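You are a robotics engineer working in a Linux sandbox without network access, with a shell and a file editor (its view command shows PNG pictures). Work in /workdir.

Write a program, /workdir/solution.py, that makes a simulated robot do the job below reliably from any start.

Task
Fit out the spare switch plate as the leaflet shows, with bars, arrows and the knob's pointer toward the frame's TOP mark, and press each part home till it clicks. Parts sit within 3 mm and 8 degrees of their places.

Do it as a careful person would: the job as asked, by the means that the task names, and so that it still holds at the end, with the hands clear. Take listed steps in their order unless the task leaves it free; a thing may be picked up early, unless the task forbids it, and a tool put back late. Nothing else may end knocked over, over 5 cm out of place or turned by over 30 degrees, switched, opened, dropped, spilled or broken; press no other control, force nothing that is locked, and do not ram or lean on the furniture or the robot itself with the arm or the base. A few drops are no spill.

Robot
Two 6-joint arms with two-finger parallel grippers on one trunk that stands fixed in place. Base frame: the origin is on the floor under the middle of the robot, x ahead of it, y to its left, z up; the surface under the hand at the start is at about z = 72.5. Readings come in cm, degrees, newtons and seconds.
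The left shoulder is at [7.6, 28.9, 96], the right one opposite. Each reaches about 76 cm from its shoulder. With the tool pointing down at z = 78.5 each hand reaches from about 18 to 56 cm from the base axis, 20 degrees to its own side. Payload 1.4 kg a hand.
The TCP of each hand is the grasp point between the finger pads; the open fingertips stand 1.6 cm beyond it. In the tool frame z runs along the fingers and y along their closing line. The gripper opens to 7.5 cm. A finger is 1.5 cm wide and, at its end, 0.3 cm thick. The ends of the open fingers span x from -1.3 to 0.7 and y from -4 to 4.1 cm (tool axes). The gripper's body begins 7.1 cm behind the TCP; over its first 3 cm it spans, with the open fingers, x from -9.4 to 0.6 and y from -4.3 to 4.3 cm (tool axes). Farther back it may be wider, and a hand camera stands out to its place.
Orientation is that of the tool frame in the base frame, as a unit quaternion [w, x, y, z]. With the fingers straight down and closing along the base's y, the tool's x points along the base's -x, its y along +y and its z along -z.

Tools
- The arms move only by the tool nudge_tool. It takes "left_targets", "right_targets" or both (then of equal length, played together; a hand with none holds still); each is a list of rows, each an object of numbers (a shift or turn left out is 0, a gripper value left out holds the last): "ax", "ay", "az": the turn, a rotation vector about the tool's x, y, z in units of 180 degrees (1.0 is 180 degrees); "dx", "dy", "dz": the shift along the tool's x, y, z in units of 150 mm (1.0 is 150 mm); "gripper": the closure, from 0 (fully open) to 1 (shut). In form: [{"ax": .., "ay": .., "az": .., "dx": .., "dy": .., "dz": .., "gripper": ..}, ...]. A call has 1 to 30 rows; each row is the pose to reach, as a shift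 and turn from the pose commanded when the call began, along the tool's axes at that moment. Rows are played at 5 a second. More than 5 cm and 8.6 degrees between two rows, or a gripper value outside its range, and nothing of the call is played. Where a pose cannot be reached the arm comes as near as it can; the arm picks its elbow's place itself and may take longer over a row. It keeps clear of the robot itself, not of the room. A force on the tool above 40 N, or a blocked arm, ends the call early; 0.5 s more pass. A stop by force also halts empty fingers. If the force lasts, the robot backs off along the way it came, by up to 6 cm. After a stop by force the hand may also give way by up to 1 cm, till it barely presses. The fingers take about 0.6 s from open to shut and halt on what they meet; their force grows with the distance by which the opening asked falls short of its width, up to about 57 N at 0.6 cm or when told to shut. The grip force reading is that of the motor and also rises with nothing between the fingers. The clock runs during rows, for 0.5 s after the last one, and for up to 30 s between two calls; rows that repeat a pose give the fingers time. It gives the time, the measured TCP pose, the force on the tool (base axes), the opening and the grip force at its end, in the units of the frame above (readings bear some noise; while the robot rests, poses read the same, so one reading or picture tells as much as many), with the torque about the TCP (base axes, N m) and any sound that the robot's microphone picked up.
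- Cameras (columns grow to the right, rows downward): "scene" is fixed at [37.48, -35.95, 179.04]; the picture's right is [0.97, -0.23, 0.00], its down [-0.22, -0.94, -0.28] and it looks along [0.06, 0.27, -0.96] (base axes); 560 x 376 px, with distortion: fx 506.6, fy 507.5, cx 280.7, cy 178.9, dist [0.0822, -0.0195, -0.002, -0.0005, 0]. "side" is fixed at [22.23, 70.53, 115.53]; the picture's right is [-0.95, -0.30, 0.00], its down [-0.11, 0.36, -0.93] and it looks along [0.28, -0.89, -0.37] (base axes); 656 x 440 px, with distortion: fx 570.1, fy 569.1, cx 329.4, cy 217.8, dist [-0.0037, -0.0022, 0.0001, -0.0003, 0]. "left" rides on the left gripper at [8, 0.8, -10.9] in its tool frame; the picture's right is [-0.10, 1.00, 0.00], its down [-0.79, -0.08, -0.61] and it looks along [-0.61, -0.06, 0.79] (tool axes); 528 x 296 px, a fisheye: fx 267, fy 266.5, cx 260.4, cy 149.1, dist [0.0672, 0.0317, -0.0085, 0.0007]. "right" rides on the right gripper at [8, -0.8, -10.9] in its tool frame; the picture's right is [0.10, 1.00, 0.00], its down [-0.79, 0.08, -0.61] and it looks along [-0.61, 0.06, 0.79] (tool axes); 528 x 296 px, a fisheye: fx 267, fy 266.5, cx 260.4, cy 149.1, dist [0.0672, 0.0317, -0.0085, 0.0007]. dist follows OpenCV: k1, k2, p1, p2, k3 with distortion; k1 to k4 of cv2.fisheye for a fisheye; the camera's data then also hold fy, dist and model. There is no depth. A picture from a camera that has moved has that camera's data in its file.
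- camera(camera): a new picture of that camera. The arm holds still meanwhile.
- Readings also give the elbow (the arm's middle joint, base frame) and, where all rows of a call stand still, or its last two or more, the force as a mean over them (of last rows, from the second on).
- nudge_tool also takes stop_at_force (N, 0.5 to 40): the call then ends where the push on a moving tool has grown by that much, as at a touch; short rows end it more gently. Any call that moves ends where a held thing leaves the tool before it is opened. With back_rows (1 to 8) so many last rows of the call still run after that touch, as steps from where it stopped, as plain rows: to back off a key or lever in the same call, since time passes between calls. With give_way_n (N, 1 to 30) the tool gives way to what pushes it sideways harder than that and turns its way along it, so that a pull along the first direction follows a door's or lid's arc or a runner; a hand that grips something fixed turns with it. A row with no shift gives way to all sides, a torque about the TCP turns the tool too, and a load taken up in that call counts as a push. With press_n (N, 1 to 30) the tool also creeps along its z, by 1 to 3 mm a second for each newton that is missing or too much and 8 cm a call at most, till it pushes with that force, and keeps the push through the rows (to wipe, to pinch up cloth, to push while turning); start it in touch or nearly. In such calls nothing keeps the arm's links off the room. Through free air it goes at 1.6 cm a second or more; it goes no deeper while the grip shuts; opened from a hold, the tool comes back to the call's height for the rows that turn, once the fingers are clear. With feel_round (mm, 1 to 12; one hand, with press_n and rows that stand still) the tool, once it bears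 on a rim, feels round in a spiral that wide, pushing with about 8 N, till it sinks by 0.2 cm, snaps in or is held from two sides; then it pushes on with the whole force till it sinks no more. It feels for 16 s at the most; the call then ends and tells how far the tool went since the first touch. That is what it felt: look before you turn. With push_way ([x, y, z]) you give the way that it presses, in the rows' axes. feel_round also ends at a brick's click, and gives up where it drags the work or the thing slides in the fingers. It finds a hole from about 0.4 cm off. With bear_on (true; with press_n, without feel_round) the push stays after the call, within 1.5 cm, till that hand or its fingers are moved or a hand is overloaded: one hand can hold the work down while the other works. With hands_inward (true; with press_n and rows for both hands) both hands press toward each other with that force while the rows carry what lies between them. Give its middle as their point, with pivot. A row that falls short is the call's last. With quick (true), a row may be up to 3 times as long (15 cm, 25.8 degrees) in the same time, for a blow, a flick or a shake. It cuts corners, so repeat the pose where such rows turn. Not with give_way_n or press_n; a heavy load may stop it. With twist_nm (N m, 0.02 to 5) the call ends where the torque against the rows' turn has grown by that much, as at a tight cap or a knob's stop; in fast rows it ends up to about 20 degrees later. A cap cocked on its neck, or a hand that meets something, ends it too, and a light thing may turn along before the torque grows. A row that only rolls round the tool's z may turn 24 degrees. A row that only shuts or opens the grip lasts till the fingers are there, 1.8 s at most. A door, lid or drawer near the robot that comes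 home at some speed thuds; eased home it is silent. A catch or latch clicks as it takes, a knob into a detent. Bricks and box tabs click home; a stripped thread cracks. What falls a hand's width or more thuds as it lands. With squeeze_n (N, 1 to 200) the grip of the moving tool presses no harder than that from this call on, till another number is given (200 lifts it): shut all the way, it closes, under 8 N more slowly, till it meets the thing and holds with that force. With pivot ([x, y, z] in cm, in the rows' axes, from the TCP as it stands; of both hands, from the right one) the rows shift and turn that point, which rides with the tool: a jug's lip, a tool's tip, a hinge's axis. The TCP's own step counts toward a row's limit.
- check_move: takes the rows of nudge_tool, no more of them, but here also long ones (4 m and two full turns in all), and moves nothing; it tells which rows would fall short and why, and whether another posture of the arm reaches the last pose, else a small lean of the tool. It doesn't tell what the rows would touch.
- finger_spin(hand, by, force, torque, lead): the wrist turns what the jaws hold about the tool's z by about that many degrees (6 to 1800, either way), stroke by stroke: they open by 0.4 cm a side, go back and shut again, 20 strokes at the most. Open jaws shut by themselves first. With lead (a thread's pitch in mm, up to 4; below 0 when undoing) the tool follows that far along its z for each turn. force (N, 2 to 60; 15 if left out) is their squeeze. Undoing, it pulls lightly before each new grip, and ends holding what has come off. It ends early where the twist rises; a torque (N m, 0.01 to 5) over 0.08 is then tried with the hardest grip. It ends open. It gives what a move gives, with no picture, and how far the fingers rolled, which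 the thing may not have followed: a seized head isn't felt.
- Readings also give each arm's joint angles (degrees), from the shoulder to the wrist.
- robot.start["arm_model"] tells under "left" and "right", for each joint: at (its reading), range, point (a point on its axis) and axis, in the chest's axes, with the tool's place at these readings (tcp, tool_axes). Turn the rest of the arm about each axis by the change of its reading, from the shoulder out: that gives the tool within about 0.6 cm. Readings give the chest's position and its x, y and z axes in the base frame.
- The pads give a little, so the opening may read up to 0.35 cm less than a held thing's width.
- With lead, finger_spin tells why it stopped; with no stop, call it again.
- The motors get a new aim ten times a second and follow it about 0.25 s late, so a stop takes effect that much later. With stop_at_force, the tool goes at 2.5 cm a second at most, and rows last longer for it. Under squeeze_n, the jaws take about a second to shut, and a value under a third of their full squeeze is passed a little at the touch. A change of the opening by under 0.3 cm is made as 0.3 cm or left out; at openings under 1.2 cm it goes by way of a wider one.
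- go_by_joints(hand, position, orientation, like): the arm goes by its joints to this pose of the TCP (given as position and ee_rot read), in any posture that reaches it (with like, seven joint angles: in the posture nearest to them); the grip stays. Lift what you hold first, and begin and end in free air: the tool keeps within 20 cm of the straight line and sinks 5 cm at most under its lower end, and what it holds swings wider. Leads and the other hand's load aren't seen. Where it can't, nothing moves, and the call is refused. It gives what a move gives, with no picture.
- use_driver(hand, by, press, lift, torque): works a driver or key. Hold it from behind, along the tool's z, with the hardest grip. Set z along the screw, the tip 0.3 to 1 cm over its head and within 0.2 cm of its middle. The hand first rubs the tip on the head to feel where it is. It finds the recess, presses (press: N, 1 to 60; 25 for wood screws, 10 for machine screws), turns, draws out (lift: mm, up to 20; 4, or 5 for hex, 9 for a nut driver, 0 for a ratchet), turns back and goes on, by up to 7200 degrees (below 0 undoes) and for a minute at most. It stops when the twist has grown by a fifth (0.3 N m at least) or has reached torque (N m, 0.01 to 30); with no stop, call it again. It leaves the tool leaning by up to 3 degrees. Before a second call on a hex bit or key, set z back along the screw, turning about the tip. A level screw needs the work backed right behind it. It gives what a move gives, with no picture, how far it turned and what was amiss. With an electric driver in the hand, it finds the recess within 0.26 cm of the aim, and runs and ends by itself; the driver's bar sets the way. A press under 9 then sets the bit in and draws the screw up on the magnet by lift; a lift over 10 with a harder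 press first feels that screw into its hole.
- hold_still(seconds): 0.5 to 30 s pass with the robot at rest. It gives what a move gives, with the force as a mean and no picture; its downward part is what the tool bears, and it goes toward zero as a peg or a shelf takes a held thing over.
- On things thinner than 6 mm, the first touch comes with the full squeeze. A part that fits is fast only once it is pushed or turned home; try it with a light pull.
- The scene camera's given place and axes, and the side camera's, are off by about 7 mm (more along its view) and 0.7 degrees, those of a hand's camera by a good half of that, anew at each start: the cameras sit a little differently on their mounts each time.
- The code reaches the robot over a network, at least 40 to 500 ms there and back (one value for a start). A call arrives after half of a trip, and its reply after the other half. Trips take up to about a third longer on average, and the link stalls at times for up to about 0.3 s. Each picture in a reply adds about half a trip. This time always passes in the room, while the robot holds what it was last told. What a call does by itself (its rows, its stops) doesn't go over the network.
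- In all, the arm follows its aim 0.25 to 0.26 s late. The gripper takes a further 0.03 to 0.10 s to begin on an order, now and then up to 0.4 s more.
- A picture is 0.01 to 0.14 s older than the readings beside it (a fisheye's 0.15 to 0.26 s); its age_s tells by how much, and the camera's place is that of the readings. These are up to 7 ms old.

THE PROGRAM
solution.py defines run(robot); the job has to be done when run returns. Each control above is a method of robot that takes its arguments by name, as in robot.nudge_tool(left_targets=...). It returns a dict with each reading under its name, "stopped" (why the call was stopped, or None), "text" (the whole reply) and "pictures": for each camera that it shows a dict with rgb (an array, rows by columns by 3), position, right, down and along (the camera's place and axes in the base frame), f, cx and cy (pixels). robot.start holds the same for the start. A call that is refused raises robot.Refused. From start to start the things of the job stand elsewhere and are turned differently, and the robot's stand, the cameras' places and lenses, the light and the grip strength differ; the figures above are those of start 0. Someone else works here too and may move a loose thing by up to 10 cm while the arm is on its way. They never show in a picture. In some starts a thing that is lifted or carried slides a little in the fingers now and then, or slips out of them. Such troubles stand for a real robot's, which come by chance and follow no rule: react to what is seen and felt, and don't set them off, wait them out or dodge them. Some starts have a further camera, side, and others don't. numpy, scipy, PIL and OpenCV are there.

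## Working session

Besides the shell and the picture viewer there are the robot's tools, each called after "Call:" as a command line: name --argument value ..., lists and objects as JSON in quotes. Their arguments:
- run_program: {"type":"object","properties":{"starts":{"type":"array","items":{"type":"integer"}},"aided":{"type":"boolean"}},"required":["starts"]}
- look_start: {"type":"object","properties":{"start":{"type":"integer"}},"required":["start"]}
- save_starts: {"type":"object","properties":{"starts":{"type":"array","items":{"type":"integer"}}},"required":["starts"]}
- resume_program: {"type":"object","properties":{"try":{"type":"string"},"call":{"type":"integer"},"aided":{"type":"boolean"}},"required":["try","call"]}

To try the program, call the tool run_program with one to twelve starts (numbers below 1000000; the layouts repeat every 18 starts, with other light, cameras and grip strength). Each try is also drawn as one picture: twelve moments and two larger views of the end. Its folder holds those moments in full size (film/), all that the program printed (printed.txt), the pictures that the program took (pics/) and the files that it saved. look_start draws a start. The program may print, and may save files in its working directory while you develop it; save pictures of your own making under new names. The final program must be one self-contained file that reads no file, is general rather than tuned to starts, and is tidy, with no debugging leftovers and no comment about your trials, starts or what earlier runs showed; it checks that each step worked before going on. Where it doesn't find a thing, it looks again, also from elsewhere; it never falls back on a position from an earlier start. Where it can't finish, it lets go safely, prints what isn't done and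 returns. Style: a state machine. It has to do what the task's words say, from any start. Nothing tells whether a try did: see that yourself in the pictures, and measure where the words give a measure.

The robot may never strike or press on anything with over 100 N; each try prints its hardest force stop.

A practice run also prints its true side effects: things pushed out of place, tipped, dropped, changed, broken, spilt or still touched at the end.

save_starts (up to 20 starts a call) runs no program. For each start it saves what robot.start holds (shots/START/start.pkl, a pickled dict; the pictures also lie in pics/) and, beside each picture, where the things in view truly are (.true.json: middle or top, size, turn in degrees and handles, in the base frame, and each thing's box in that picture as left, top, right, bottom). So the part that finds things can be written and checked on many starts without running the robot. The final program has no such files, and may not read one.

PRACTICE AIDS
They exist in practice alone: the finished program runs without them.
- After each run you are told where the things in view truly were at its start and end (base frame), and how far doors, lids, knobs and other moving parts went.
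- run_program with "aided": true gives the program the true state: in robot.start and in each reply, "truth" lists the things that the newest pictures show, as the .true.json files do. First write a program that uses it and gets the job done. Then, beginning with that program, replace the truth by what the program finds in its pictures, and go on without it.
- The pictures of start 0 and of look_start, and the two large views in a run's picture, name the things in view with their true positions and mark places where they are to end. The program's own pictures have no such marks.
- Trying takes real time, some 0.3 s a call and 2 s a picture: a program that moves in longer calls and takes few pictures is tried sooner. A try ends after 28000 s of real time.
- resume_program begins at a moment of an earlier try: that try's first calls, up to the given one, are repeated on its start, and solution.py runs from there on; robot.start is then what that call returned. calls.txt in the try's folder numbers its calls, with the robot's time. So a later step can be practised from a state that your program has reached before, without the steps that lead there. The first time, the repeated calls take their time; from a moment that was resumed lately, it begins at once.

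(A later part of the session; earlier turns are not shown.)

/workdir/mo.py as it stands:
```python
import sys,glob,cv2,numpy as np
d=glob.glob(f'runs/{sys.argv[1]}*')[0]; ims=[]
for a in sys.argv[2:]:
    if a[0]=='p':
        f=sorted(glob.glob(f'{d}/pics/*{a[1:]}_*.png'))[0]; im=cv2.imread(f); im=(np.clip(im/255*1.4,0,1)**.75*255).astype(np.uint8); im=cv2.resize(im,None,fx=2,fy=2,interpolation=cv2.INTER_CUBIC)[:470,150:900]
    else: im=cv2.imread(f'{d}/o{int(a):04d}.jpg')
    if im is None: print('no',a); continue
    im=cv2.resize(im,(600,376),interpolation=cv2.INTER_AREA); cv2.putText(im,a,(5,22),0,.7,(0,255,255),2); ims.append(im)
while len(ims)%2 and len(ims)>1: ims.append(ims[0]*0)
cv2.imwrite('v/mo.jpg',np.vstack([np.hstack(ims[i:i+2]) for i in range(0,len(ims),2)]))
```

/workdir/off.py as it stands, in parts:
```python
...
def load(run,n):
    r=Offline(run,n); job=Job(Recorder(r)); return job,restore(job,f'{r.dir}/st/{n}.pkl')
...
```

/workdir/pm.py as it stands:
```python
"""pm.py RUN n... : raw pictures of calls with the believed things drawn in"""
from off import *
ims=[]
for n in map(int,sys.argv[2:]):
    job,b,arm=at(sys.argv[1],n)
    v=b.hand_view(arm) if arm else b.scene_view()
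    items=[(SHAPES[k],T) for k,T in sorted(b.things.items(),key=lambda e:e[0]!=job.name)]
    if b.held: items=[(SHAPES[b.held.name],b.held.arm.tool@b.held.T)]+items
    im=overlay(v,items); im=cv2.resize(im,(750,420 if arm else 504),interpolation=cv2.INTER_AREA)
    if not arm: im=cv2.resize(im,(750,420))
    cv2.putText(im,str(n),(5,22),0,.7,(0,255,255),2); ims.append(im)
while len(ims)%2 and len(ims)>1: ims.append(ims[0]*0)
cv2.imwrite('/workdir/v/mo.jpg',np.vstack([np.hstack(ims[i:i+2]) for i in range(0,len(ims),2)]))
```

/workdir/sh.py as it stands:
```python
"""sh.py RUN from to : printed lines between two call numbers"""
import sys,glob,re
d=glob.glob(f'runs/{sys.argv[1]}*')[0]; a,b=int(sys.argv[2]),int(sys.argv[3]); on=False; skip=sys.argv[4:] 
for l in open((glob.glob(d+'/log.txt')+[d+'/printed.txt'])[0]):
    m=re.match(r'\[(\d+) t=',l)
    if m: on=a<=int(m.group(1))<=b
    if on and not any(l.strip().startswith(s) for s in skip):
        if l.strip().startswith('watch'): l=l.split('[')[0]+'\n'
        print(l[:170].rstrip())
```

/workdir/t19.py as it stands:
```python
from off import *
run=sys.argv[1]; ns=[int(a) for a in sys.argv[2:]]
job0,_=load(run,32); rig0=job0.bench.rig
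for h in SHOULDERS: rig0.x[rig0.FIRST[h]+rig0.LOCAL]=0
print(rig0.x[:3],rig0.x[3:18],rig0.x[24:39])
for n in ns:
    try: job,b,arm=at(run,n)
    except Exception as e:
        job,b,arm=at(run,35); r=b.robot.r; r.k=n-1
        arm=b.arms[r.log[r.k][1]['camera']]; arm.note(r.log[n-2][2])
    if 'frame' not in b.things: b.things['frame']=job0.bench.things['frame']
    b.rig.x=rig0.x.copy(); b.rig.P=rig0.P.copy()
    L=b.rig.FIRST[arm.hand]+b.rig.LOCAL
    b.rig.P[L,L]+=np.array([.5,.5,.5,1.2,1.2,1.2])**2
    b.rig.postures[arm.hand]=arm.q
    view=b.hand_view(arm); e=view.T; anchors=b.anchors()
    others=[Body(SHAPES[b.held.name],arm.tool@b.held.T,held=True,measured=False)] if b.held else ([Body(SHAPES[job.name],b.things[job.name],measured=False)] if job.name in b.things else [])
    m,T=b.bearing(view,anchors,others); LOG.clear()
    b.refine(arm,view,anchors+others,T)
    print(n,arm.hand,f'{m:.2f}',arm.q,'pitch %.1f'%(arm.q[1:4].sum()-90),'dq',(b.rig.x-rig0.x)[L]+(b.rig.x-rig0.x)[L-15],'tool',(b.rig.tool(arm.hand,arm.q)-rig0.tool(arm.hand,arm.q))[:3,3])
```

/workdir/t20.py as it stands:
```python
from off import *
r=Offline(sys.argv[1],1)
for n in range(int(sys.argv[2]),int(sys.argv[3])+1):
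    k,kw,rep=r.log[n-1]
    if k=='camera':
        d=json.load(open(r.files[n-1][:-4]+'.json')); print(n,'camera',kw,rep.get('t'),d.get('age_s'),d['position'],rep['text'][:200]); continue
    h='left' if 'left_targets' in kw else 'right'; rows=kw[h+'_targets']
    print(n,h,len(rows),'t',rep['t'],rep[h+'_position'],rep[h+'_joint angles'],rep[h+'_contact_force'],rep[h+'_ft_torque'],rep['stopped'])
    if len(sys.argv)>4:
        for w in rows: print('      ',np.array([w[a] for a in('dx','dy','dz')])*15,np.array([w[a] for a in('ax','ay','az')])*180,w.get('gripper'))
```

```bash
cd /workdir; python3 sh.py 029_start37 344 362 bearing; python3 t20.py 029_start37 344 363 | cut -c1-150; python3 pm.py 029_start37 347 350 352 356 363 368
```

```text
[344 t=734 cpu=60] blank choose
[344 t=734 cpu=60] cover survey
    recheck rest:0.78/0.13 red rocker:0.87/0.01 knob:0.97/0.39 blue rocker:0.97/0.12
[345 t=734 cpu=60] cover look
    observe cover [('cover', 0.84, 0.95), ('cover', 0.82, 0.93)]
    around [('rest', 0.65, 98), ('frame', 0.33, 243)]
    camera [-0.01  0.01 -0.18  0.05  0.06 -0.09]
[347 t=741 cpu=61] cover grasp
    pick left 2.1807583560477943 [ -23.69   79.3    34.06   43.1    -0.39 -114.57] [-1.16 -3.18 -0.16] [ 0.26  0.39 -0.88]
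    settle [-0.32 -0.04 -0.52]
    observe cover [('cover', 0.77, 0.88)]
    around [('rest', 0.51, 84), ('frame', 0.34, 311)]
    camera [-0.04  0.   -0.05  0.    0.17 -0.03]
[351 t=760 cpu=61] cover look
    observe cover [('cover', 0.86, 0.96), ('cover', 0.86, 0.96)]
    around [('rest', 0.6, 129), ('frame', 0.24, 258)]
    camera [ 0.03 -0.07 -0.2  -0.29 -0.1   0.08]
[353 t=765 cpu=62] cover grasp
    pick right 2.1807583560477943 [ 29.5   76.1   35.22  36.05   2.62 -62.18] [ 1.06 -3.19 -0.14] [-0.26  0.39 -0.88]
    settle [0.09 0.17 0.51]
    observe cover [('cover', 0.82, 0.92)]
    around [('rest', 0.6, 87), ('frame', 0.18, 324)]
    camera [-0.08 -0.04 -0.32 -0.16  0.41 -0.  ]
    settle [ 0.11 -0.03 -0.14]
    gripped [ 0.07 -0.05  0.16] 0.0
cover: the fingers did not shut on it as they should
[361 t=796 cpu=64] cover recover
[362 t=798 cpu=64] cover survey
    recheck cover:-0.1/0.19 rest:0.75/0.14 rest:0.75/0.14 guard:0.79/0.53
344 camera {'camera': 'right'} None 0.21 [50.01, -2.39, 95.76] taken
345 camera {'camera': 'scene'} None 0.07 [73.22, 7.9, 175.58] taken
346 right 15 t 740.8 [60.01, -0.63, 81.14] [31.7, 61.8, 0.0, 56.4, 23.4, 107.9, 24.7] [-2.7, -2.1, 0.0] [0.06, 0.01, 0.01] None
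347 camera {'camera': 'right'} None 0.205 [46.77, -1.91, 83.8] taken
348 right 29 t 749.0 [18.66, -50.38, 98.31] [-57.9, 0.1, 0.0, 103.4, 73.8, 90.5, 0.4] [0.8, -2.0, 0.1] [-0.04, 0.0, -0.02] None
349 left 30 t 755.8 [63.19, 0.34, 80.14] [23.7, 77.6, 0.0, 26.7, 52.1, 89.6, 114.8] [11.5, -4.7, -2.3] [0.01, 0.09, -0.06] None
350 left 15 t 759.6 [63.48, 0.46, 80.42] [23.5, 78.1, 0.0, 25.4, 52.5, 89.4, 114.7] [5.7, -2.9, 0.4] [0.03, -0.04, 0.0] None
351 camera {'camera': 'left'} None 0.216 [58.49, -5.56, 91.6] taken
352 left 18 t 765.1 [61.82, 1.9, 78.9] [28.6, 73.5, 0.0, 35.9, 35.8, 98.9, 6.3] [2.9, -1.0, -0.3] [-0.02, 0.0, -0.03] None
353 camera {'camera': 'left'} None 0.184 [49.67, 6.48, 83.23] taken
354 left 30 t 774.4 [18.45, 50.49, 98.58] [-58.6, -0.5, 0.0, 103.3, 73.9, 90.0, -0.4] [0.0, -1.4, -0.4] [0.01, 0.02, 0.03] None
355 right 30 t 781.1 [63.15, -1.34, 81.72] [29.5, 74.5, 0.0, 28.8, 44.3, 87.6, -61.6] [4.3, 3.1, 0.3] [-0.01, -0.01, -0.04] None
356 right 15 t 785.0 [63.07, -1.42, 81.52] [29.4, 74.6, 0.0, 28.8, 44.5, 87.3, -62.1] [11.8, 7.1, -1.7] [-0.06, 0.09, 0.02] None
357 camera {'camera': 'right'} None 0.191 [59.79, -12.36, 88.68] taken
358 right 4 t 787.9 [62.96, -1.4, 81.42] [29.5, 74.2, 0.0, 29.9, 44.0, 87.4, -62.1] [4.1, 2.1, -1.3] [0.02, 0.08, 0.01] None
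359 right 18 t 792.3 [63.09, -1.0, 77.87] [29.9, 75.1, 0.0, 36.7, 34.9, 88.0, -61.0] [-1.8, -0.8, -1.0] [-0.03, 0.03, 0.04] None
360 right 4 t 794.1 [63.28, -0.91, 78.44] [29.9, 75.1, 0.0, 35.6, 35.7, 88.0, -61.1] [-1.0, -1.1, 0.0] [-0.05, -0.03, -0.01] None
361 right 4 t 795.9 [63.1, -1.03, 77.85] [29.8, 75.1, 0.0, 36.7, 34.9, 88.0, -61.1] [1.1, 1.9, -0.3] [-0.01, -0.06, -0.01] None
362 right 4 t 797.6 [63.07, -0.9, 81.62] [29.9, 73.2, 0.0, 32.1, 41.5, 88.0, -61.1] [-6.4, -2.8, -1.0] [0.03, -0.04, 0.01] None
363 camera {'camera': 'scene'} None 0.069 [73.22, 7.9, 175.58] takenTraceback (most recent call last):
  File "/workdir/pm.py", line 5, in <module>
    job,b,arm=at(sys.argv[1],n)
              ~~^^^^^^^^^^^^^^^
  File "/workdir/off.py", line 28, in at
    return job,job.bench,job.bench.arms.get(r.log[r.k][1]['camera'])
                                            ~~~~~~~~~~~~~^^^^^^^^^^
KeyError: 'camera'
```

```bash
cd /workdir && python3 pm.py 029_start37 347 351 353 357 363 368; ls runs/029_start37/film
```

```text
00_0s.png
01_72s.png
02_215s.png
03_386s.png
04_621s.png
05_798s.png
06_969s.png
07_1062s.png
08_1145s.png
09_1223s.png
10_1307s.png
11_1387s.png
```

View /workdir/v/mo.jpg

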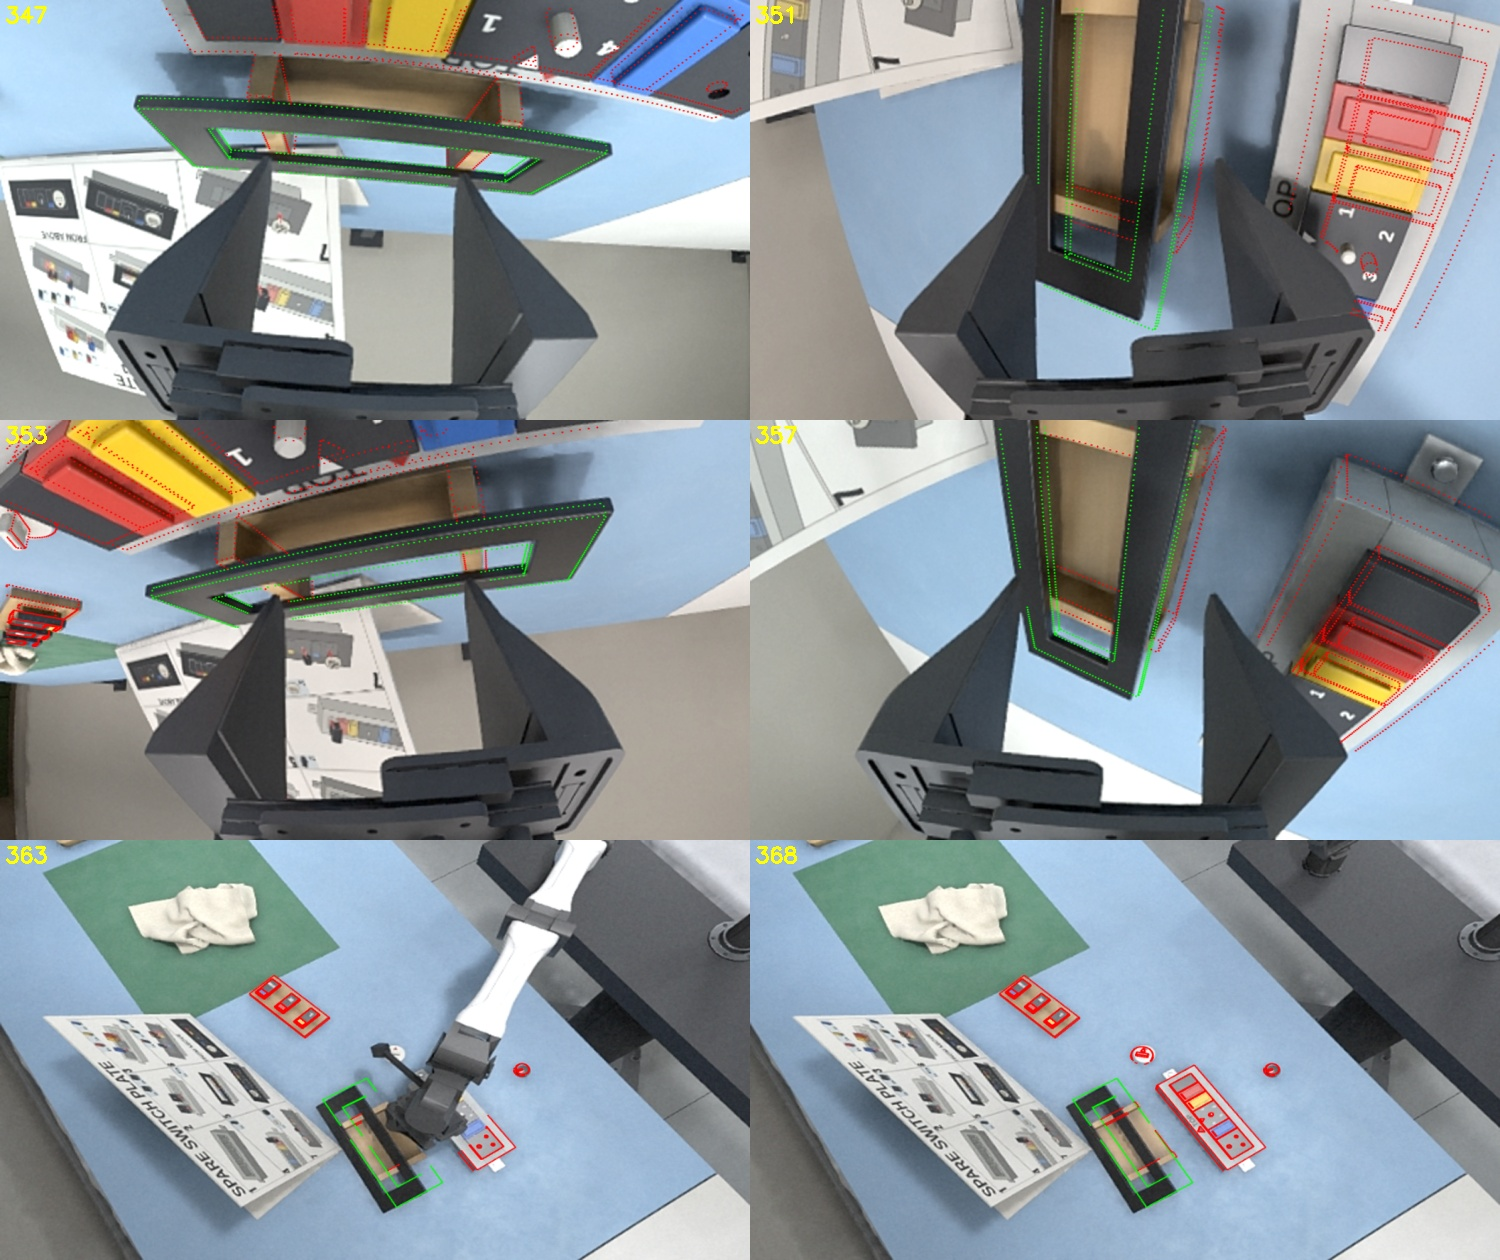

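```bash
cd /workdir && python3 t19.py 029_start37 17 19 21 23 26 28 30 32 347 351 353 357 344; python3 sh.py 029_start37 262 290 settle;  python3 t20.py 029_start37 264 290 | cut -c1-190
```

```text
[-1.54  0.15  0.45] [ 0.63  0.66 -2.3  -2.65 -0.28 -3.67 -1.41 -0.45 -0.36 -0.02  0.19 -0.49  0.   -0.   -0.  ] [-1.13  0.56  0.1   2.58 -2.12  0.99  1.1   0.44  0.06  0.17  0.2  -0.23  0.    0.    0.  ]
[264 t=578 cpu=47] red switch press
    tips right [ 23.56  67.3   43.82  64.2    9.37 102.56]
    bearing [0.93] 284
    in line or loose [(0.57, 0.79), (0.75, 0.95)] [ 0.1  -0.05  1.7  -2.26 -3.63  2.04] [-0.06 -0.09  1.75  3.74  3.83  1.35]
    inspect red switch 0.75 0.94 134 [-0.06 -0.09  1.76  3.78  3.57  1.42]
    press 5 [52.25 -3.1  79.09] [4.4, 2.0, 4.1] 0
    press 11 [51.57 -3.52 78.15] [6.0, 2.9, 8.7] 0
    press 16 [51.48 -3.64 77.86] [1.4, 1.7, 14.4] 0
    press 20 [51.37 -3.62 77.66] [-2.0, 0.2, 18.8] 0
    press 24 [51.16 -3.65 77.39] [2.6, 1.2, 21.9] 0
    press 27 [51.18 -3.72 76.82] [1.2, 1.4, 23.1] 0
    ODD 275 {'heard': 'snap'}
    press 30 [51.04 -3.78 76.08] [-2.4, -0.7, 26.4] 1
red switch: the right arm fell short
[276 t=597 cpu=48] red switch recover
[276 t=597 cpu=48] red switch press
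    tips right [ 23.53  67.35  43.84  64.02   9.89 102.38]
    bearing [0.96] 321
    in line or loose [(0.87, 0.97), (0.88, 0.98)] [ 0.01  0.02  0.14  0.92 -0.22  0.22] [-0.05  0.03  0.16  0.06  1.28 -0.17]
    inspect red switch 0.87 0.97 99 [ 0.01  0.02  0.15  0.9  -0.11  0.26]
    press 5 [52.7  -3.06 77.56] [8.0, 3.5, 3.6] 0
    press 11 [52.53 -3.17 77.25] [-4.7, -0.8, 10.4] 0
    press 16 [52.55 -3.17 77.09] [5.0, 2.2, 16.1] 0
    press 20 [52.46 -3.18 76.99] [3.1, 0.9, 19.7] 0
    press 24 [52.25 -3.28 76.69] [-3.4, -1.7, 22.6] 0
    press 27 [52.16 -3.14 76.55] [-2.7, -1.3, 25.5] 0
    ODD 287 {'stopped in row 2 (right hand)': 'the arm was blocked (hand on something outside); the commanded pose is now the measured one'}
[289 t=616 cpu=49] red switch check
    bearing [0.92] 336
    in line or loose [(0.83, 0.93), (0.81, 0.91)] [ 0.03  0.01  0.07  0.56 -1.19  0.25] [ 0.   -0.03  0.12 -0.04 -1.09  0.03]
    inspect red switch 0.83 0.93 128 [ 0.03  0.01  0.08  0.58 -0.99  0.29]
264 right 4 t 577.5 [52.66, -3.35, 84.51] [15.4, 53.5, 0.0, 73.1, 39.8, 53.4, 108.4] [-0.2, 0.6, -0.6] [-0.05, -0.05, 0.02] None
265 right 7 t 580.0 [52.81, -1.93, 84.38] [23.5, 64.8, 0.0, 39.0, 71.1, 80.0, 102.8] [-8.7, -4.0, -0.6] [0.01, -0.03, 0.01] None
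266 camera {'camera': 'right'} None 0.21 [50.39, 3.47, 96.49] taken
267 right 4 t 583.6 [52.9, -1.91, 84.35] [23.5, 65.6, 0.0, 37.5, 71.9, 80.1, 102.4] [-4.2, -1.4, -0.2] [0.02, -0.04, 0.0] None
268 right 6 t 585.6 [52.76, -1.79, 81.63] [23.3, 65.6, 0.0, 44.1, 65.3, 78.9, 102.3] [10.0, 3.0, 4.9] [-0.18, 0.06, -0.01] None
269 right 2 t 586.7 [52.73, -1.94, 81.5] [23.2, 65.4, 0.0, 44.6, 65.1, 79.0, 102.2] [4.4, 2.0, 4.1] [-0.13, 0.04, -0.02] None
270 right 3 t 588.1 [52.1, -2.32, 80.53] [23.3, 65.3, 0.0, 46.7, 64.5, 79.6, 102.3] [6.0, 2.9, 8.7] [-0.07, 0.04, -0.03] None
271 right 4 t 589.7 [52.02, -2.43, 80.22] [23.3, 65.8, 0.0, 46.3, 64.8, 79.9, 102.1] [1.4, 1.7, 14.4] [-0.14, 0.0, -0.06] None
272 right 2 t 590.9 [51.9, -2.4, 80.02] [23.4, 65.5, 0.0, 47.4, 64.0, 80.1, 102.1] [-2.0, 0.2, 18.8] [-0.14, 0.07, 0.04] None
273 right 2 t 592.1 [51.69, -2.42, 79.74] [23.5, 65.2, 0.0, 48.6, 63.3, 80.3, 101.9] [2.6, 1.2, 21.9] [-0.13, 0.08, 0.02] None
274 right 2 t 593.3 [51.71, -2.47, 79.17] [23.6, 65.4, 0.0, 49.2, 62.3, 80.8, 102.0] [1.2, 1.4, 23.1] [-0.13, 0.11, 0.04] None
275 right 2 t 594.5 [51.58, -2.5, 78.41] [23.8, 66.1, 0.0, 49.5, 61.8, 81.5, 102.0] [-2.4, -0.7, 26.4] [-0.09, -0.04, 0.01] None
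276 right 6 t 596.9 [55.54, -0.0, 92.14] [21.7, 52.0, 0.0, 52.7, 53.2, 70.8, 103.4] [11.9, 4.6, 0.5] [-0.1, 0.02, -0.01] None
277 right 5 t 599.0 [53.21, -1.65, 84.24] [23.5, 66.9, 0.0, 35.4, 72.5, 79.7, 102.7] [-2.9, -1.7, -0.3] [0.04, 0.0, 0.03] None
278 camera {'camera': 'right'} None 0.196 [50.74, 3.65, 96.37] taken
279 right 4 t 602.5 [53.13, -1.67, 84.12] [23.5, 66.8, 0.0, 35.8, 72.3, 79.9, 102.7] [-1.9, -0.9, -0.9] [0.0, -0.01, 0.0] None
280 right 6 t 604.5 [53.31, -1.63, 80.52] [23.5, 67.5, 0.0, 42.6, 64.2, 79.9, 102.7] [-1.7, -0.1, 1.6] [-0.02, 0.06, 0.0] None
281 right 2 t 605.7 [53.25, -1.83, 80.0] [23.4, 67.9, 0.0, 42.9, 64.0, 80.1, 102.6] [8.0, 3.5, 3.6] [-0.06, 0.1, -0.04] None
282 right 4 t 607.4 [53.1, -1.92, 79.68] [23.4, 68.5, 0.0, 42.3, 64.7, 80.3, 102.6] [-4.7, -0.8, 10.4] [-0.14, -0.03, -0.08] None
283 right 3 t 608.8 [53.12, -1.92, 79.52] [23.5, 68.7, 0.0, 42.2, 64.7, 80.6, 102.6] [5.0, 2.2, 16.1] [-0.16, 0.11, -0.02] None
284 right 2 t 609.9 [53.03, -1.92, 79.41] [23.6, 69.0, 0.0, 41.9, 64.9, 80.7, 102.5] [3.1, 0.9, 19.7] [-0.12, 0.09, 0.03] None
285 right 2 t 611.1 [52.84, -2.0, 79.09] [23.6, 69.1, 0.0, 42.2, 65.0, 80.8, 102.6] [-3.4, -1.7, 22.6] [-0.08, 0.0, 0.06] None
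286 right 2 t 612.3 [52.75, -1.86, 78.95] [23.8, 69.6, 0.0, 41.5, 65.4, 80.9, 102.6] [-2.7, -1.3, 25.5] [-0.11, -0.01, 0.0] None
287 right 2 t 613.8 [52.82, -1.4, 79.97] [23.9, 68.2, 0.0, 42.3, 64.8, 79.9, 102.6] [-12.7, -4.9, 0.3] [0.05, -0.01, 0.04] stopped in row 2 (right hand): the arm was blocked (hand on somethi
288 right 1 t 614.8 [52.83, -1.42, 79.94] [24.0, 68.3, 0.0, 42.2, 64.9, 80.0, 102.6] [-11.5, -5.1, 1.9] [0.08, 0.01, -0.03] None
289 right 4 t 616.4 [52.6, -2.06, 82.38] [23.7, 67.7, 0.0, 37.5, 71.5, 80.9, 102.4] [-7.6, -2.6, -0.7] [0.09, -0.01, -0.01] None
290 right 4 t 618.5 [52.75, -2.15, 82.48] [23.7, 67.8, 0.0, 36.9, 71.9, 81.7, 102.4] [1.6, 0.3, -0.1] [0.01, 0.02, 0.01] NoneTraceback (most recent call last):
  File "/workdir/t19.py", line 18, in <module>
    m,T=b.bearing(view,anchors,others); LOG.clear()
        ~~~~~~~~~^^^^^^^^^^^^^^^^^^^^^
  File "/workdir/src/p6.py", line 174, in bearing
    expected, guess, tries = view.T, None, []
                             ^^^^^^
AttributeError: 'list' object has no attribute 'T'
```

```bash
cd /workdir && sed -i 's/b.bearing(view,/b.bearing(arm,view,/' t19.py && python3 t19.py 029_start37 17 19 21 23 26 28 30 32 347 351 353 357 344 266 278 291; python3 - <<'E'
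import pickle
l=pickle.load(open('/workdir/runs/029_start37/rec.pkl','rb'))
for n in (274,275,276): print(l[n-1][2]['text'].replace('\n',' | ')[:900],'\n')
E
```

```text
[-1.54  0.15  0.45] [ 0.63  0.66 -2.3  -2.65 -0.28 -3.67 -1.41 -0.45 -0.36 -0.02  0.19 -0.49  0.   -0.   -0.  ] [-1.13  0.56  0.1   2.58 -2.12  0.99  1.1   0.44  0.06  0.17  0.2  -0.23  0.    0.    0.  ]
17 left 0.96 [-28.41  66.76  32.59  73.25  -7.07  45.96] pitch 82.6 dq [ 0.2   0.25 -0.42  0.47 -0.06  0.22] tool [-0.17  0.12 -0.11]
19 left 0.82 [-30.19  63.64  44.01  67.13   2.41 -10.25] pitch 84.8 dq [ 0.03 -0.02 -0.03 -0.06  0.1  -0.  ] tool [0.1  0.04 0.03]
21 left 0.91 [-37.32  63.8   46.06  65.99  18.35 -61.12] pitch 85.8 dq [ 0.13  0.08 -0.1  -0.1  -0.14 -0.05] tool [ 0.09 -0.02 -0.02]
23 left 0.84 [-26.49  49.92  74.    42.16  -5.94  22.14] pitch 76.1 dq [-0.14 -0.11 -0.06 -0.    0.03  0.03] tool [ 0.   -0.13  0.12]
26 right 0.94 [ 26.8   65.51  43.07  57.54  14.63 -45.73] pitch 76.1 dq [-0.01 -0.06 -0.04 -0.09 -0.1  -0.11] tool [0.06 0.01 0.07]
28 right 0.89 [35.92 62.75 45.34 60.22 -0.92 19.17] pitch 78.3 dq [ 0.04 -0.06  0.07  0.06 -0.22  0.38] tool [-0.04 -0.03  0.  ]
30 right 0.86 [ 42.99  69.    34.37  67.06 -16.24  69.89] pitch 80.4 dq [-0.16  0.11  0.04 -0.04  0.1  -0.15] tool [ 0.05 -0.09 -0.11]
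32 right 0.87 [ 32.46  49.82  72.66  35.5    6.34 -13.47] pitch 68.0 dq [ 0.04  0.04 -0.21  0.21  0.11 -0.12] tool [-0.02  0.06  0.05]
347 right 0.80 [ 31.69  61.77  56.34  23.36 -17.99  24.75] pitch 51.5 dq [-0.03  0.01  0.03 -0.38  0.44 -0.2 ] tool [0.08 0.13 0.03]
351 left 0.89 [ -23.49   78.17   25.2    52.65   -0.64 -114.7 ] pitch 66.0 dq [ 0.52  0.73 -0.67  1.97 -1.78 -0.25] tool [-0.92  0.21 -0.55]
353 left 0.82 [-28.63  73.59  35.67  36.     8.88  -6.37] pitch 55.3 dq [ 0.39  0.9  -0.74 -0.05 -1.24  0.35] tool [-0.29 -0.01 -0.17]
357 right 0.74 [ 29.42  74.41  29.33  44.19   2.55 -62.04] pitch 57.9 dq [ 0.14  0.26 -0.06  0.43  0.55 -0.61] tool [-0.33  0.18 -0.29]
344 right 0.80 [16.89 62.75 50.43 63.69 21.72 90.67] pitch 86.9 dq [-0.44  0.24 -0.   -0.84  1.09 -1.21] tool [0.16 0.02 0.02]
266 right 0.94 [ 23.5   64.79  38.97  71.19   9.88 102.93] pitch 84.9 dq [ 0.11 -0.14 -0.05 -0.18 -0.3   0.13] tool [0.13 0.05 0.12]
278 right 0.96 [ 23.46  67.25  34.62  72.95  10.36 102.67] pitch 84.8 dq [ 0.15 -0.13 -0.01 -0.01 -0.32  0.3 ] tool [0.06 0.04 0.08]
291 right 0.93 [ 23.75  67.69  37.01  71.8    8.34 102.44] pitch 86.5 dq [ 0.28 -0.11  0.02 -0.08 -0.34  0.13] tool [0.04 0.12 0.05]
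t: 593.3 | left_position: [18.72, 50.38, 98.52] | left_ee_rot: [0.024, -0.487, 0.873, 0.009] | left_contact_force: [0.5, 0.5, -0.9] | left_ft_torque: [-0.02, -0.03, 0.03] | left_gripper_width: 7.5 | left_grip_force: 0.1 | left_joint angles: [-58.3, -0.1, 0.0, 103.0, 74.1, 89.6, 0.0] | left_elbow: [6.99, 31.7, 122.41] | right_position: [51.71, -2.47, 79.17] | right_ee_rot: [-0.06, 0.628, 0.773, 0.06] | right_contact_force: [1.2, 1.4, 23.1] | right_ft_torque: [-0.13, 0.11, 0.04] | right_gripper_width: 0.0 | right_grip_force: 32.6 | right_joint angles: [23.6, 65.4, 0.0, 49.2, 62.3, 80.8, 102.0] | right_elbow: [29.79, -19.61, 107.0] | right joints allow a turn about the tool's z of: [10.0, -40.0] | chest position: [-0.04, -0.01, 96.0] | chest axes: [[1.0, 0.0, 0.0004], [0.0, 1.0, -0.0001], [-0.0004, 0.0001, 1.0]] 

t: 594.5 | left_position: [18.72, 50.38, 98.52] | left_ee_rot: [0.024, -0.487, 0.873, 0.009] | left_contact_force: [-0.7, 0.0, -0.5] | left_ft_torque: [0.0, -0.04, -0.02] | left_gripper_width: 7.5 | left_grip_force: 0.1 | left_joint angles: [-58.3, -0.1, 0.0, 103.0, 74.1, 89.6, 0.0] | left_elbow: [6.99, 31.7, 122.41] | right_position: [51.58, -2.5, 78.41] | right_ee_rot: [-0.056, 0.627, 0.775, 0.054] | right_contact_force: [-2.4, -0.7, 26.4] | right_ft_torque: [-0.09, -0.04, 0.01] | right_gripper_width: 0.0 | right_grip_force: 33.0 | right_joint angles: [23.8, 66.1, 0.0, 49.5, 61.8, 81.5, 102.0] | right_elbow: [29.9, -19.4, 106.69] | right joints allow a turn about the tool's z of: [10.0, -40.0] | chest position: [-0.05, -0.01, 96.0] | chest axes: [[1.0, 0.0, 0.0005], [0.0, 1.0, -0.0001], [-0.0005, 0.0001, 1.0]] | heard: snap 

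t: 596.9 | left_position: [18.73, 50.37, 98.52] | left_ee_rot: [0.024, -0.487, 0.873, 0.009] | left_contact_force: [-0.2, -0.3, -1.0] | left_ft_torque: [0.0, 0.01, 0.03] | left_gripper_width: 7.5 | left_grip_force: 0.2 | left_joint angles: [-58.2, -0.1, 0.0, 103.0, 74.1, 89.6, 0.0] | left_elbow: [6.99, 31.7, 122.41] | right_position: [55.54, -0.0, 92.14] | right_ee_rot: [-0.058, 0.608, 0.753, 0.244] | right_contact_force: [11.9, 4.6, 0.5] | right_ft_torque: [-0.1, 0.02, -0.01] | right_gripper_width: 0.0 | right_grip_force: 33.2 | right_joint angles: [21.7, 52.0, 0.0, 52.7, 53.2, 70.8, 103.4] | right_elbow: [27.21, -21.59, 112.28] | right joints allow a turn about the tool's z of: [10.0, -40.0] | chest position: [-0.01, -0.01, 96.0] | chest axes: [[1.0, 0.0, 0.0], [0.0, 1.0, 0.0], [0.0, 0.0, 1.0]] 
```

```bash
cd /workdir && python3 sh.py 029_start20 361 430 settle press; python3 mo.py 029_start20 $(ls runs/029_start20 | grep -E "^o0(36[3-9]|3[7-9]|40)" | sed 's/o0//;s/.jpg//' | tr '\n' ' '); ls runs/029_start20 | grep -E "^o0(36[3-9]|3[7-9]|40)" | tr '\n' ' '
```

```text
[361 t=728 cpu=72] blank choose
[361 t=728 cpu=72] cover survey
    recheck blue rocker:0.76/0.01 yellow rocker:0.84/0.25 red rocker:0.92/0.01
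[362 t=728 cpu=72] cover look
    observe cover [('cover', 0.74, 0.85), ('cover', 0.74, 0.86)]
    around [('rest', 0.81, 227), ('frame', 0.44, 75), ('socket', 0.29, 41), ('regulator', 0.0, 0), ('blue switch', 0.75, 8)]
    camera [ 0.07  0.01 -0.1   0.18 -0.24  0.04]
[364 t=734 cpu=73] cover grasp
    pick left 2.1828721663081683 [ -1.16  67.36  48.5   55.72  -0.17 -93.71] [0.05 3.36 0.1 ] [-0.   -0.14 -0.99]
    observe cover [('cover', 0.63, 0.73)]
    around [('rest', 0.78, 65), ('frame', 0.68, 145), ('socket', 0.61, 41), ('regulator', 0.72, 192), ('blue switch', 0.74, 121)]
    camera [ 0.02  0.02 -0.02  0.19 -0.11  0.01]
    gripped [0.02 0.06 0.07] 2.05
[371 t=753 cpu=74] cover carry
    held [0.72, 0.66] [-0.    0.04 -0.14 -0.56  0.4  -0.02] 2.05
    held [0.68, 0.67] [ 0.19  0.   -0.05 -0.22 -0.08  0.  ] 2.05
[374 t=756 cpu=74] cover insert
    bearing [0.76, 0.74, 0.75, 0.73] 359
    watch True 0.86 202
    bearing [0.78] 347
    watch True 0.84 200
    hover [ 0.02  0.07 -0.14  0.43 -0.11 -0.2 ]
    on [-0.21 -0.45  1.05  5.87 -1.51 -0.13] [-2.4, 0.1, 0.6]
    bearing [0.9] 359
    watch True 0.9 148
    seen [-0.07  0.03  0.7   4.11  1.34 -0.67] [1.0, -0.1, 0.4]
[384 t=776 cpu=76] cover press
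    tips left [ -5.62  53.68  69.41  57.11   7.22 -93.92]
    bearing [0.85] 424
    in line or loose [(0.93, 0.99), (0.88, 0.96)] [-0.    0.01  0.24 -0.4  -0.78 -0.23] [ 0.09 -0.02  0.19  0.44  0.85 -0.26]
    inspect cover 0.93 0.97 148 [-0.01  0.01  0.16 -0.45 -0.21 -0.26]
[398 t=794 cpu=77] cover check
    bearing [0.89] 359
    in line or loose [(0.94, 1.0), (0.93, 1.0)] [-0.01 -0.01  0.   -0.56 -0.37 -0.03] [-0.24  0.   -0.06 -0.39 -0.66 -0.04]
    inspect cover 0.94 1.0 171 [-0.01 -0.01  0.02 -0.53 -0.22 -0.06]
[400 t=795 cpu=78] cover press
    tips left [ -5.7   53.8   69.35  57.02   7.43 -93.79]
    bearing [0.91] 328
    in line or loose [(0.94, 1.0), (0.93, 1.0)] [-0.   -0.01 -0.04 -0.56  0.17  0.22] [-0.19 -0.01 -0.05 -0.44 -0.32  0.03]
    inspect cover 0.94 1.0 137 [-0.   -0.01 -0.   -0.58  0.06  0.14]
[414 t=814 cpu=80] cover check
    bearing [0.86] 343
    in line or loose [(0.94, 1.0), (0.93, 1.0)] [-0.02  0.01 -0.07 -0.43 -0.32 -0.2 ] [-0.24  0.   -0.07 -0.3  -0.57 -0.04]
    inspect cover 0.94 1.0 162 [-0.02  0.01  0.   -0.4  -0.1  -0.13]
[416 t=816 cpu=81] cover press
    tips left [ -5.71  53.82  69.34  57.14   7.38 -93.91]
    bearing [0.84] 381
    in line or loose [(0.91, 0.98), (0.94, 1.0)] [-0.01 -0.   -0.06 -0.44  0.25  0.27] [-0.24  0.   -0.11 -0.31 -0.51  0.04]
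    inspect cover 0.91 0.99 138 [-0.   -0.   -0.02 -0.44  0.15  0.11]
[430 t=836 cpu=82] cover check
    bearing [0.82] 396
    in line or loose [(0.93, 1.0), (0.93, 1.0)] [-0.01 -0.01  0.04 -0.46 -0.5  -0.02] [-0.28 -0.02 -0.11 -0.45 -0.75  0.02]
    inspect cover 0.93 1.0 164 [-0.02 -0.01  0.02 -0.49 -0.27 -0.03]
o0364.jpg o0367.jpg o0372.jpg o0374.jpg o0375.jpg o0378.jpg o0381.jpg o0386.jpg o0400.jpg o0402.jpg 
```

View /workdir/v/mo.jpg

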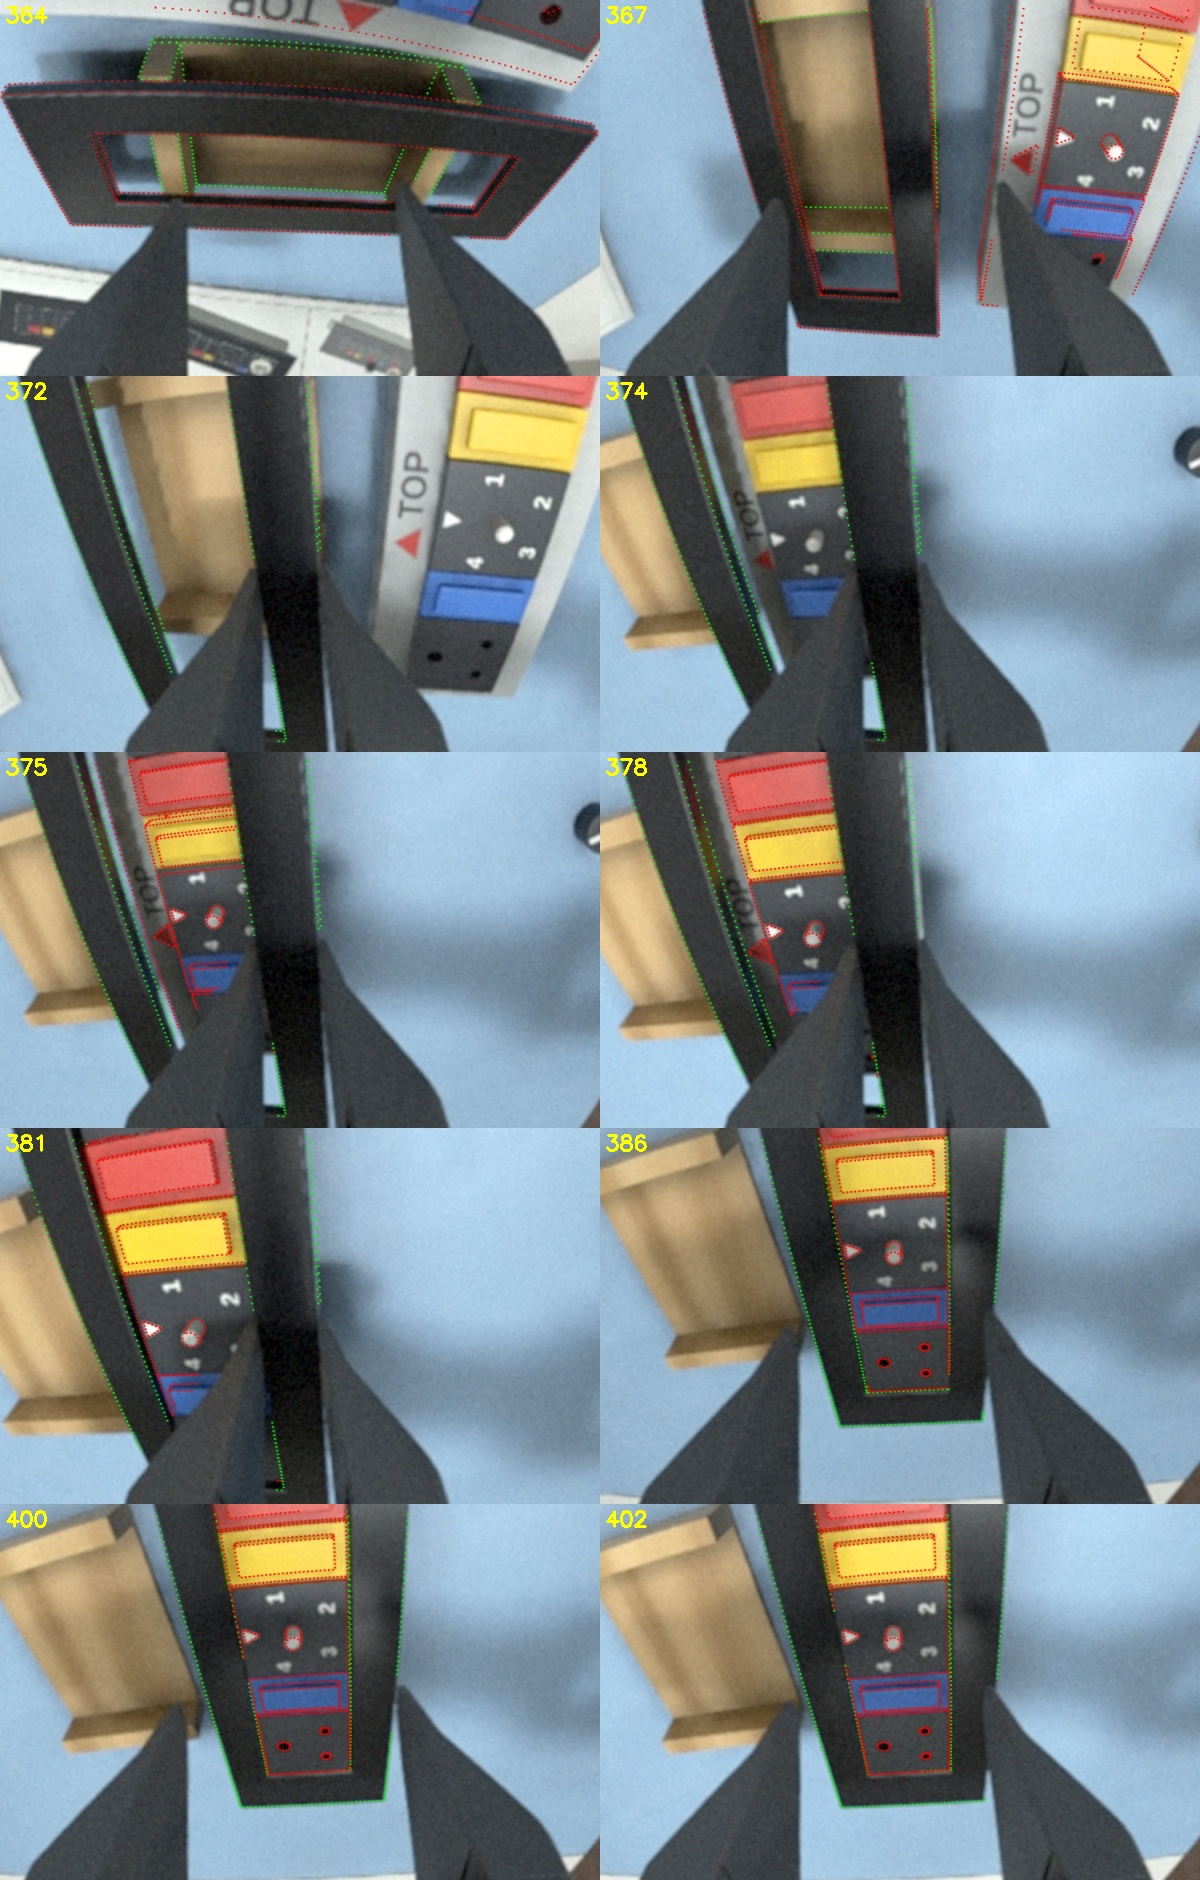

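```bash
cd /workdir && python3 sh.py 029_start20 384 416 settle bearing "in line" inspect;  python3 sh.py 029_start20 430 456 settle  press; for r in 028_start18 028_start22 029_start21 029_start23 029_start24 029_start25; do echo $r; cat runs/$r/log.txt runs/$r/printed.txt 2>/dev/null | awk '/^\[/{on=($0~/cover press/)} on' | grep -E "tips|^    press|ODD" | tail -4; done
```

```text
[384 t=776 cpu=76] cover press
    tips left [ -5.62  53.68  69.41  57.11   7.22 -93.92]
    press 5 [53.14 22.45 77.43] [-7.6, 1.6, 3.8] 0
    press 11 [53.02 22.49 77.3 ] [-4.8, 0.8, 9.0] 0
    press 16 [52.97 22.5  77.19] [-3.2, 0.6, 15.5] 0
    press 20 [52.93 22.53 77.02] [2.1, -0.1, 17.9] 0
    press 24 [52.73 22.6  76.83] [3.1, -0.2, 22.6] 0
    press 27 [52.66 22.57 76.76] [2.4, -1.1, 25.3] 0
    press 30 [52.54 22.57 76.48] [1.1, -0.3, 27.0] 0
    press 33 [52.45 22.55 76.2 ] [2.5, 0.0, 30.7] 0
[398 t=794 cpu=77] cover check
[400 t=795 cpu=78] cover press
    tips left [ -5.7   53.8   69.35  57.02   7.43 -93.79]
    press 5 [53.16 22.5  77.25] [3.4, -0.4, 3.8] 0
    press 11 [53.08 22.47 77.11] [1.4, -0.5, 9.8] 0
    press 16 [53.08 22.59 77.02] [1.0, -0.3, 14.5] 0
    press 20 [52.96 22.61 76.93] [0.4, -0.7, 18.1] 0
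    press 24 [52.77 22.59 76.7 ] [4.1, -0.4, 22.9] 0
    press 27 [52.73 22.49 76.64] [4.7, 0.5, 26.9] 0
    press 30 [52.7  22.61 76.57] [6.2, 0.0, 28.2] 0
    press 33 [52.51 22.6  76.1 ] [6.4, -1.6, 29.9] 0
[414 t=814 cpu=80] cover check
[416 t=816 cpu=81] cover press
    tips left [ -5.71  53.82  69.34  57.14   7.38 -93.91]
    press 5 [53.06 22.53 77.25] [4.4, 0.0, 3.3] 0
    press 11 [53.   22.52 77.12] [2.9, -0.5, 9.9] 0
    press 16 [52.96 22.53 76.96] [2.8, -0.1, 14.3] 0
    press 20 [52.93 22.55 76.94] [5.2, -0.4, 18.6] 0
    press 24 [52.68 22.56 76.73] [3.4, -0.4, 22.5] 0
    press 27 [52.64 22.51 76.66] [2.6, -0.5, 25.6] 0
    press 30 [52.49 22.58 76.33] [0.2, 0.0, 27.1] 0
    press 33 [52.42 22.49 76.08] [7.3, 0.2, 31.0] 0
[430 t=836 cpu=82] cover check
    bearing [0.82] 396
    in line or loose [(0.93, 1.0), (0.93, 1.0)] [-0.01 -0.01  0.04 -0.46 -0.5  -0.02] [-0.28 -0.02 -0.11 -0.45 -0.75  0.02]
    inspect cover 0.93 1.0 164 [-0.02 -0.01  0.02 -0.49 -0.27 -0.03]
[432 t=837 cpu=83] cover grasp
    pick left 2.2032572088794358 [ -3.89  38.63 100.44  29.42  -2.39 -87.07] [ 1.15 -3.29 -0.04] [ 0.    0.28 -0.96]
    observe cover [('cover', 0.66, 0.74)]
    around [('rest', 0.77, 119), ('frame', 1.0, 47), ('socket', 0.45, 115), ('regulator', 0.3, 109), ('blue switch', 0.58, 103), ('yellow switch', 0.72, 69), ('red switch
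    camera [ 0.07 -0.03  0.23 -0.23 -0.35 -0.04]
    gripped [-0.05  0.07  0.12] 2.09
[439 t=858 cpu=86] cover carry
    held [0.54, 0.61] [ 0.06  0.06  0.08  5.08 -1.51  1.1 ] 2.02
    held [0.69, 0.68] [ 0.06  0.19 -0.06  1.32 -2.74 -1.68] 2.02
[442 t=860 cpu=87] cover carry
    held [0.67, 0.67] [ 0.    0.    0.01  0.12 -0.15 -0.03] 2.02
    held [0.65, 0.66] [-0.   -0.    0.03  0.19 -0.06  0.06] 2.02
[445 t=863 cpu=88] cover insert
    bearing [0.91] 249
    watch True 0.87 198
    bearing [0.92] 222
    watch True 0.86 198
    hover [-0.06 -0.06 -0.31 -0.15  0.37 -0.14]
    on [ 0.25  0.45  1.1  -5.91  1.61 -0.17] [-0.5, 0.1, 0.7]
    bearing [0.76, 0.9] 160
    watch True 0.91 151
    seen [-0.25  0.07  0.98 -4.78  0.92 -0.39] [-1.8, 1.3, 2.9]
[455 t=882 cpu=89] cover press
    tips left [ -5.72  53.77  69.35  57.19   7.3  -94.02]
    bearing [0.85] 439
    in line or loose [(0.88, 0.95), (0.92, 0.98)] [ 0.01  0.    0.49 -0.18  0.83 -0.63] [ 0.17  0.01  0.53 -0.41  1.02 -0.54]
    inspect cover 0.88 0.94 170 [ 0.    0.01  0.43 -0.25  1.2  -0.68]
028_start18
    press 11 [48.38  7.37 77.12] [6.5, -3.2, 8.0] 0
    press 16 [48.29  7.36 76.89] [4.2, -2.3, 15.5] 0
    ODD 411 {'heard': 'snap'}
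    press 20 [48.29  7.32 76.77] [2.1, -0.5, 18.0] 1
028_start22
    press 5 [48.04  3.68 77.16] [-8.5, -5.1, 4.6] 0
    press 11 [47.92  3.57 76.97] [-4.9, -2.9, 10.6] 0
    ODD 402 {'heard': 'snap'}
    press 16 [47.83  3.47 76.75] [-3.5, -0.7, 14.3] 1
029_start21
    press 5 [53.39  1.62 77.31] [2.8, -1.7, 4.0] 0
    press 11 [53.28  1.7  77.17] [3.7, -1.0, 10.4] 0
    ODD 319 {'heard': 'snap'}
    press 16 [53.16  1.78 76.97] [5.5, -0.5, 15.0] 1
029_start23
    press 16 [48.05  7.04 77.15] [3.8, -0.5, 15.4] 0
    press 20 [48.03  7.11 77.05] [3.6, -0.9, 19.4] 0
    ODD 362 {'heard': 'snap'}
    press 24 [47.92  7.18 76.89] [1.9, 1.2, 24.3] 1
029_start24
    press 20 [47.66  6.61 76.91] [0.8, 1.2, 17.1] 0
    press 24 [47.64  6.64 76.8 ] [1.2, 0.4, 20.4] 0
    ODD 372 {'heard': 'snap'}
    press 27 [47.47  6.74 76.59] [2.7, -1.0, 24.6] 1
029_start25
    press 24 [46.9  13.44 76.86] [2.2, 0.3, 23.5] 0
    press 27 [46.76 13.52 76.68] [1.7, 0.0, 26.0] 0
    ODD 348 {'heard': 'snap'}
    press 30 [46.74 13.52 76.58] [3.4, -0.1, 29.2] 1
```

```bash
cd /workdir && cat > t23.py <<'E'
import glob,re,collections,numpy as np
for d in sorted(glob.glob('runs/02[89]*')+glob.glob('runs/0[3-9]*')):
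    f=(glob.glob(d+'/log.txt')+[d+'/printed.txt'])[0]; out=[]; name=None
    for l in open(f):
        m=re.match(r'\[(\d+) t=.*\] (.*) (\w+)$',l)
        if m: name=m.group(2)
        m=re.match(r'    press (\d+) \[.*\] \[(.*)\] (\d)',l)
        if m and m.group(3)!='0': out.append(''.join(w[0] for w in name.split())+':'+m.group(1))
    print(d[5:],' '.join(out))
E
python3 t23.py
```

```text
028_start18 s:16 r:20 bs:20 ys:24 rs:20 b:20 c:20 br:16 yr:20 rr:24 g:20 k:16
028_start19 s:20 r:20
028_start22 s:20 r:24 bs:20 ys:20 rs:20 b:24 c:16 br:16 yr:20 rr:16 g:20 k:16
029_start20 s:20 r:16 bs:24 ys:20 rs:20 b:27
029_start21 s:20 r:20 bs:27 rs:24 b:20 c:16 br:16 yr:11 rr:20 g:16 k:20
029_start23 s:24 r:20 bs:27 ys:16 rs:24 c:24 br:20 yr:20 rr:11 g:20 k:16
029_start24 s:24 r:20 bs:20 ys:24 rs:24 b:20 c:27 br:16 yr:11 rr:16 g:20 k:16
029_start25 s:20 r:20 bs:20 ys:20 rs:24 b:20 c:30 br:16 yr:20 rr:16 g:16
029_start37 s:16 r:16 bs:27 ys:24 rs:30 b:20
```

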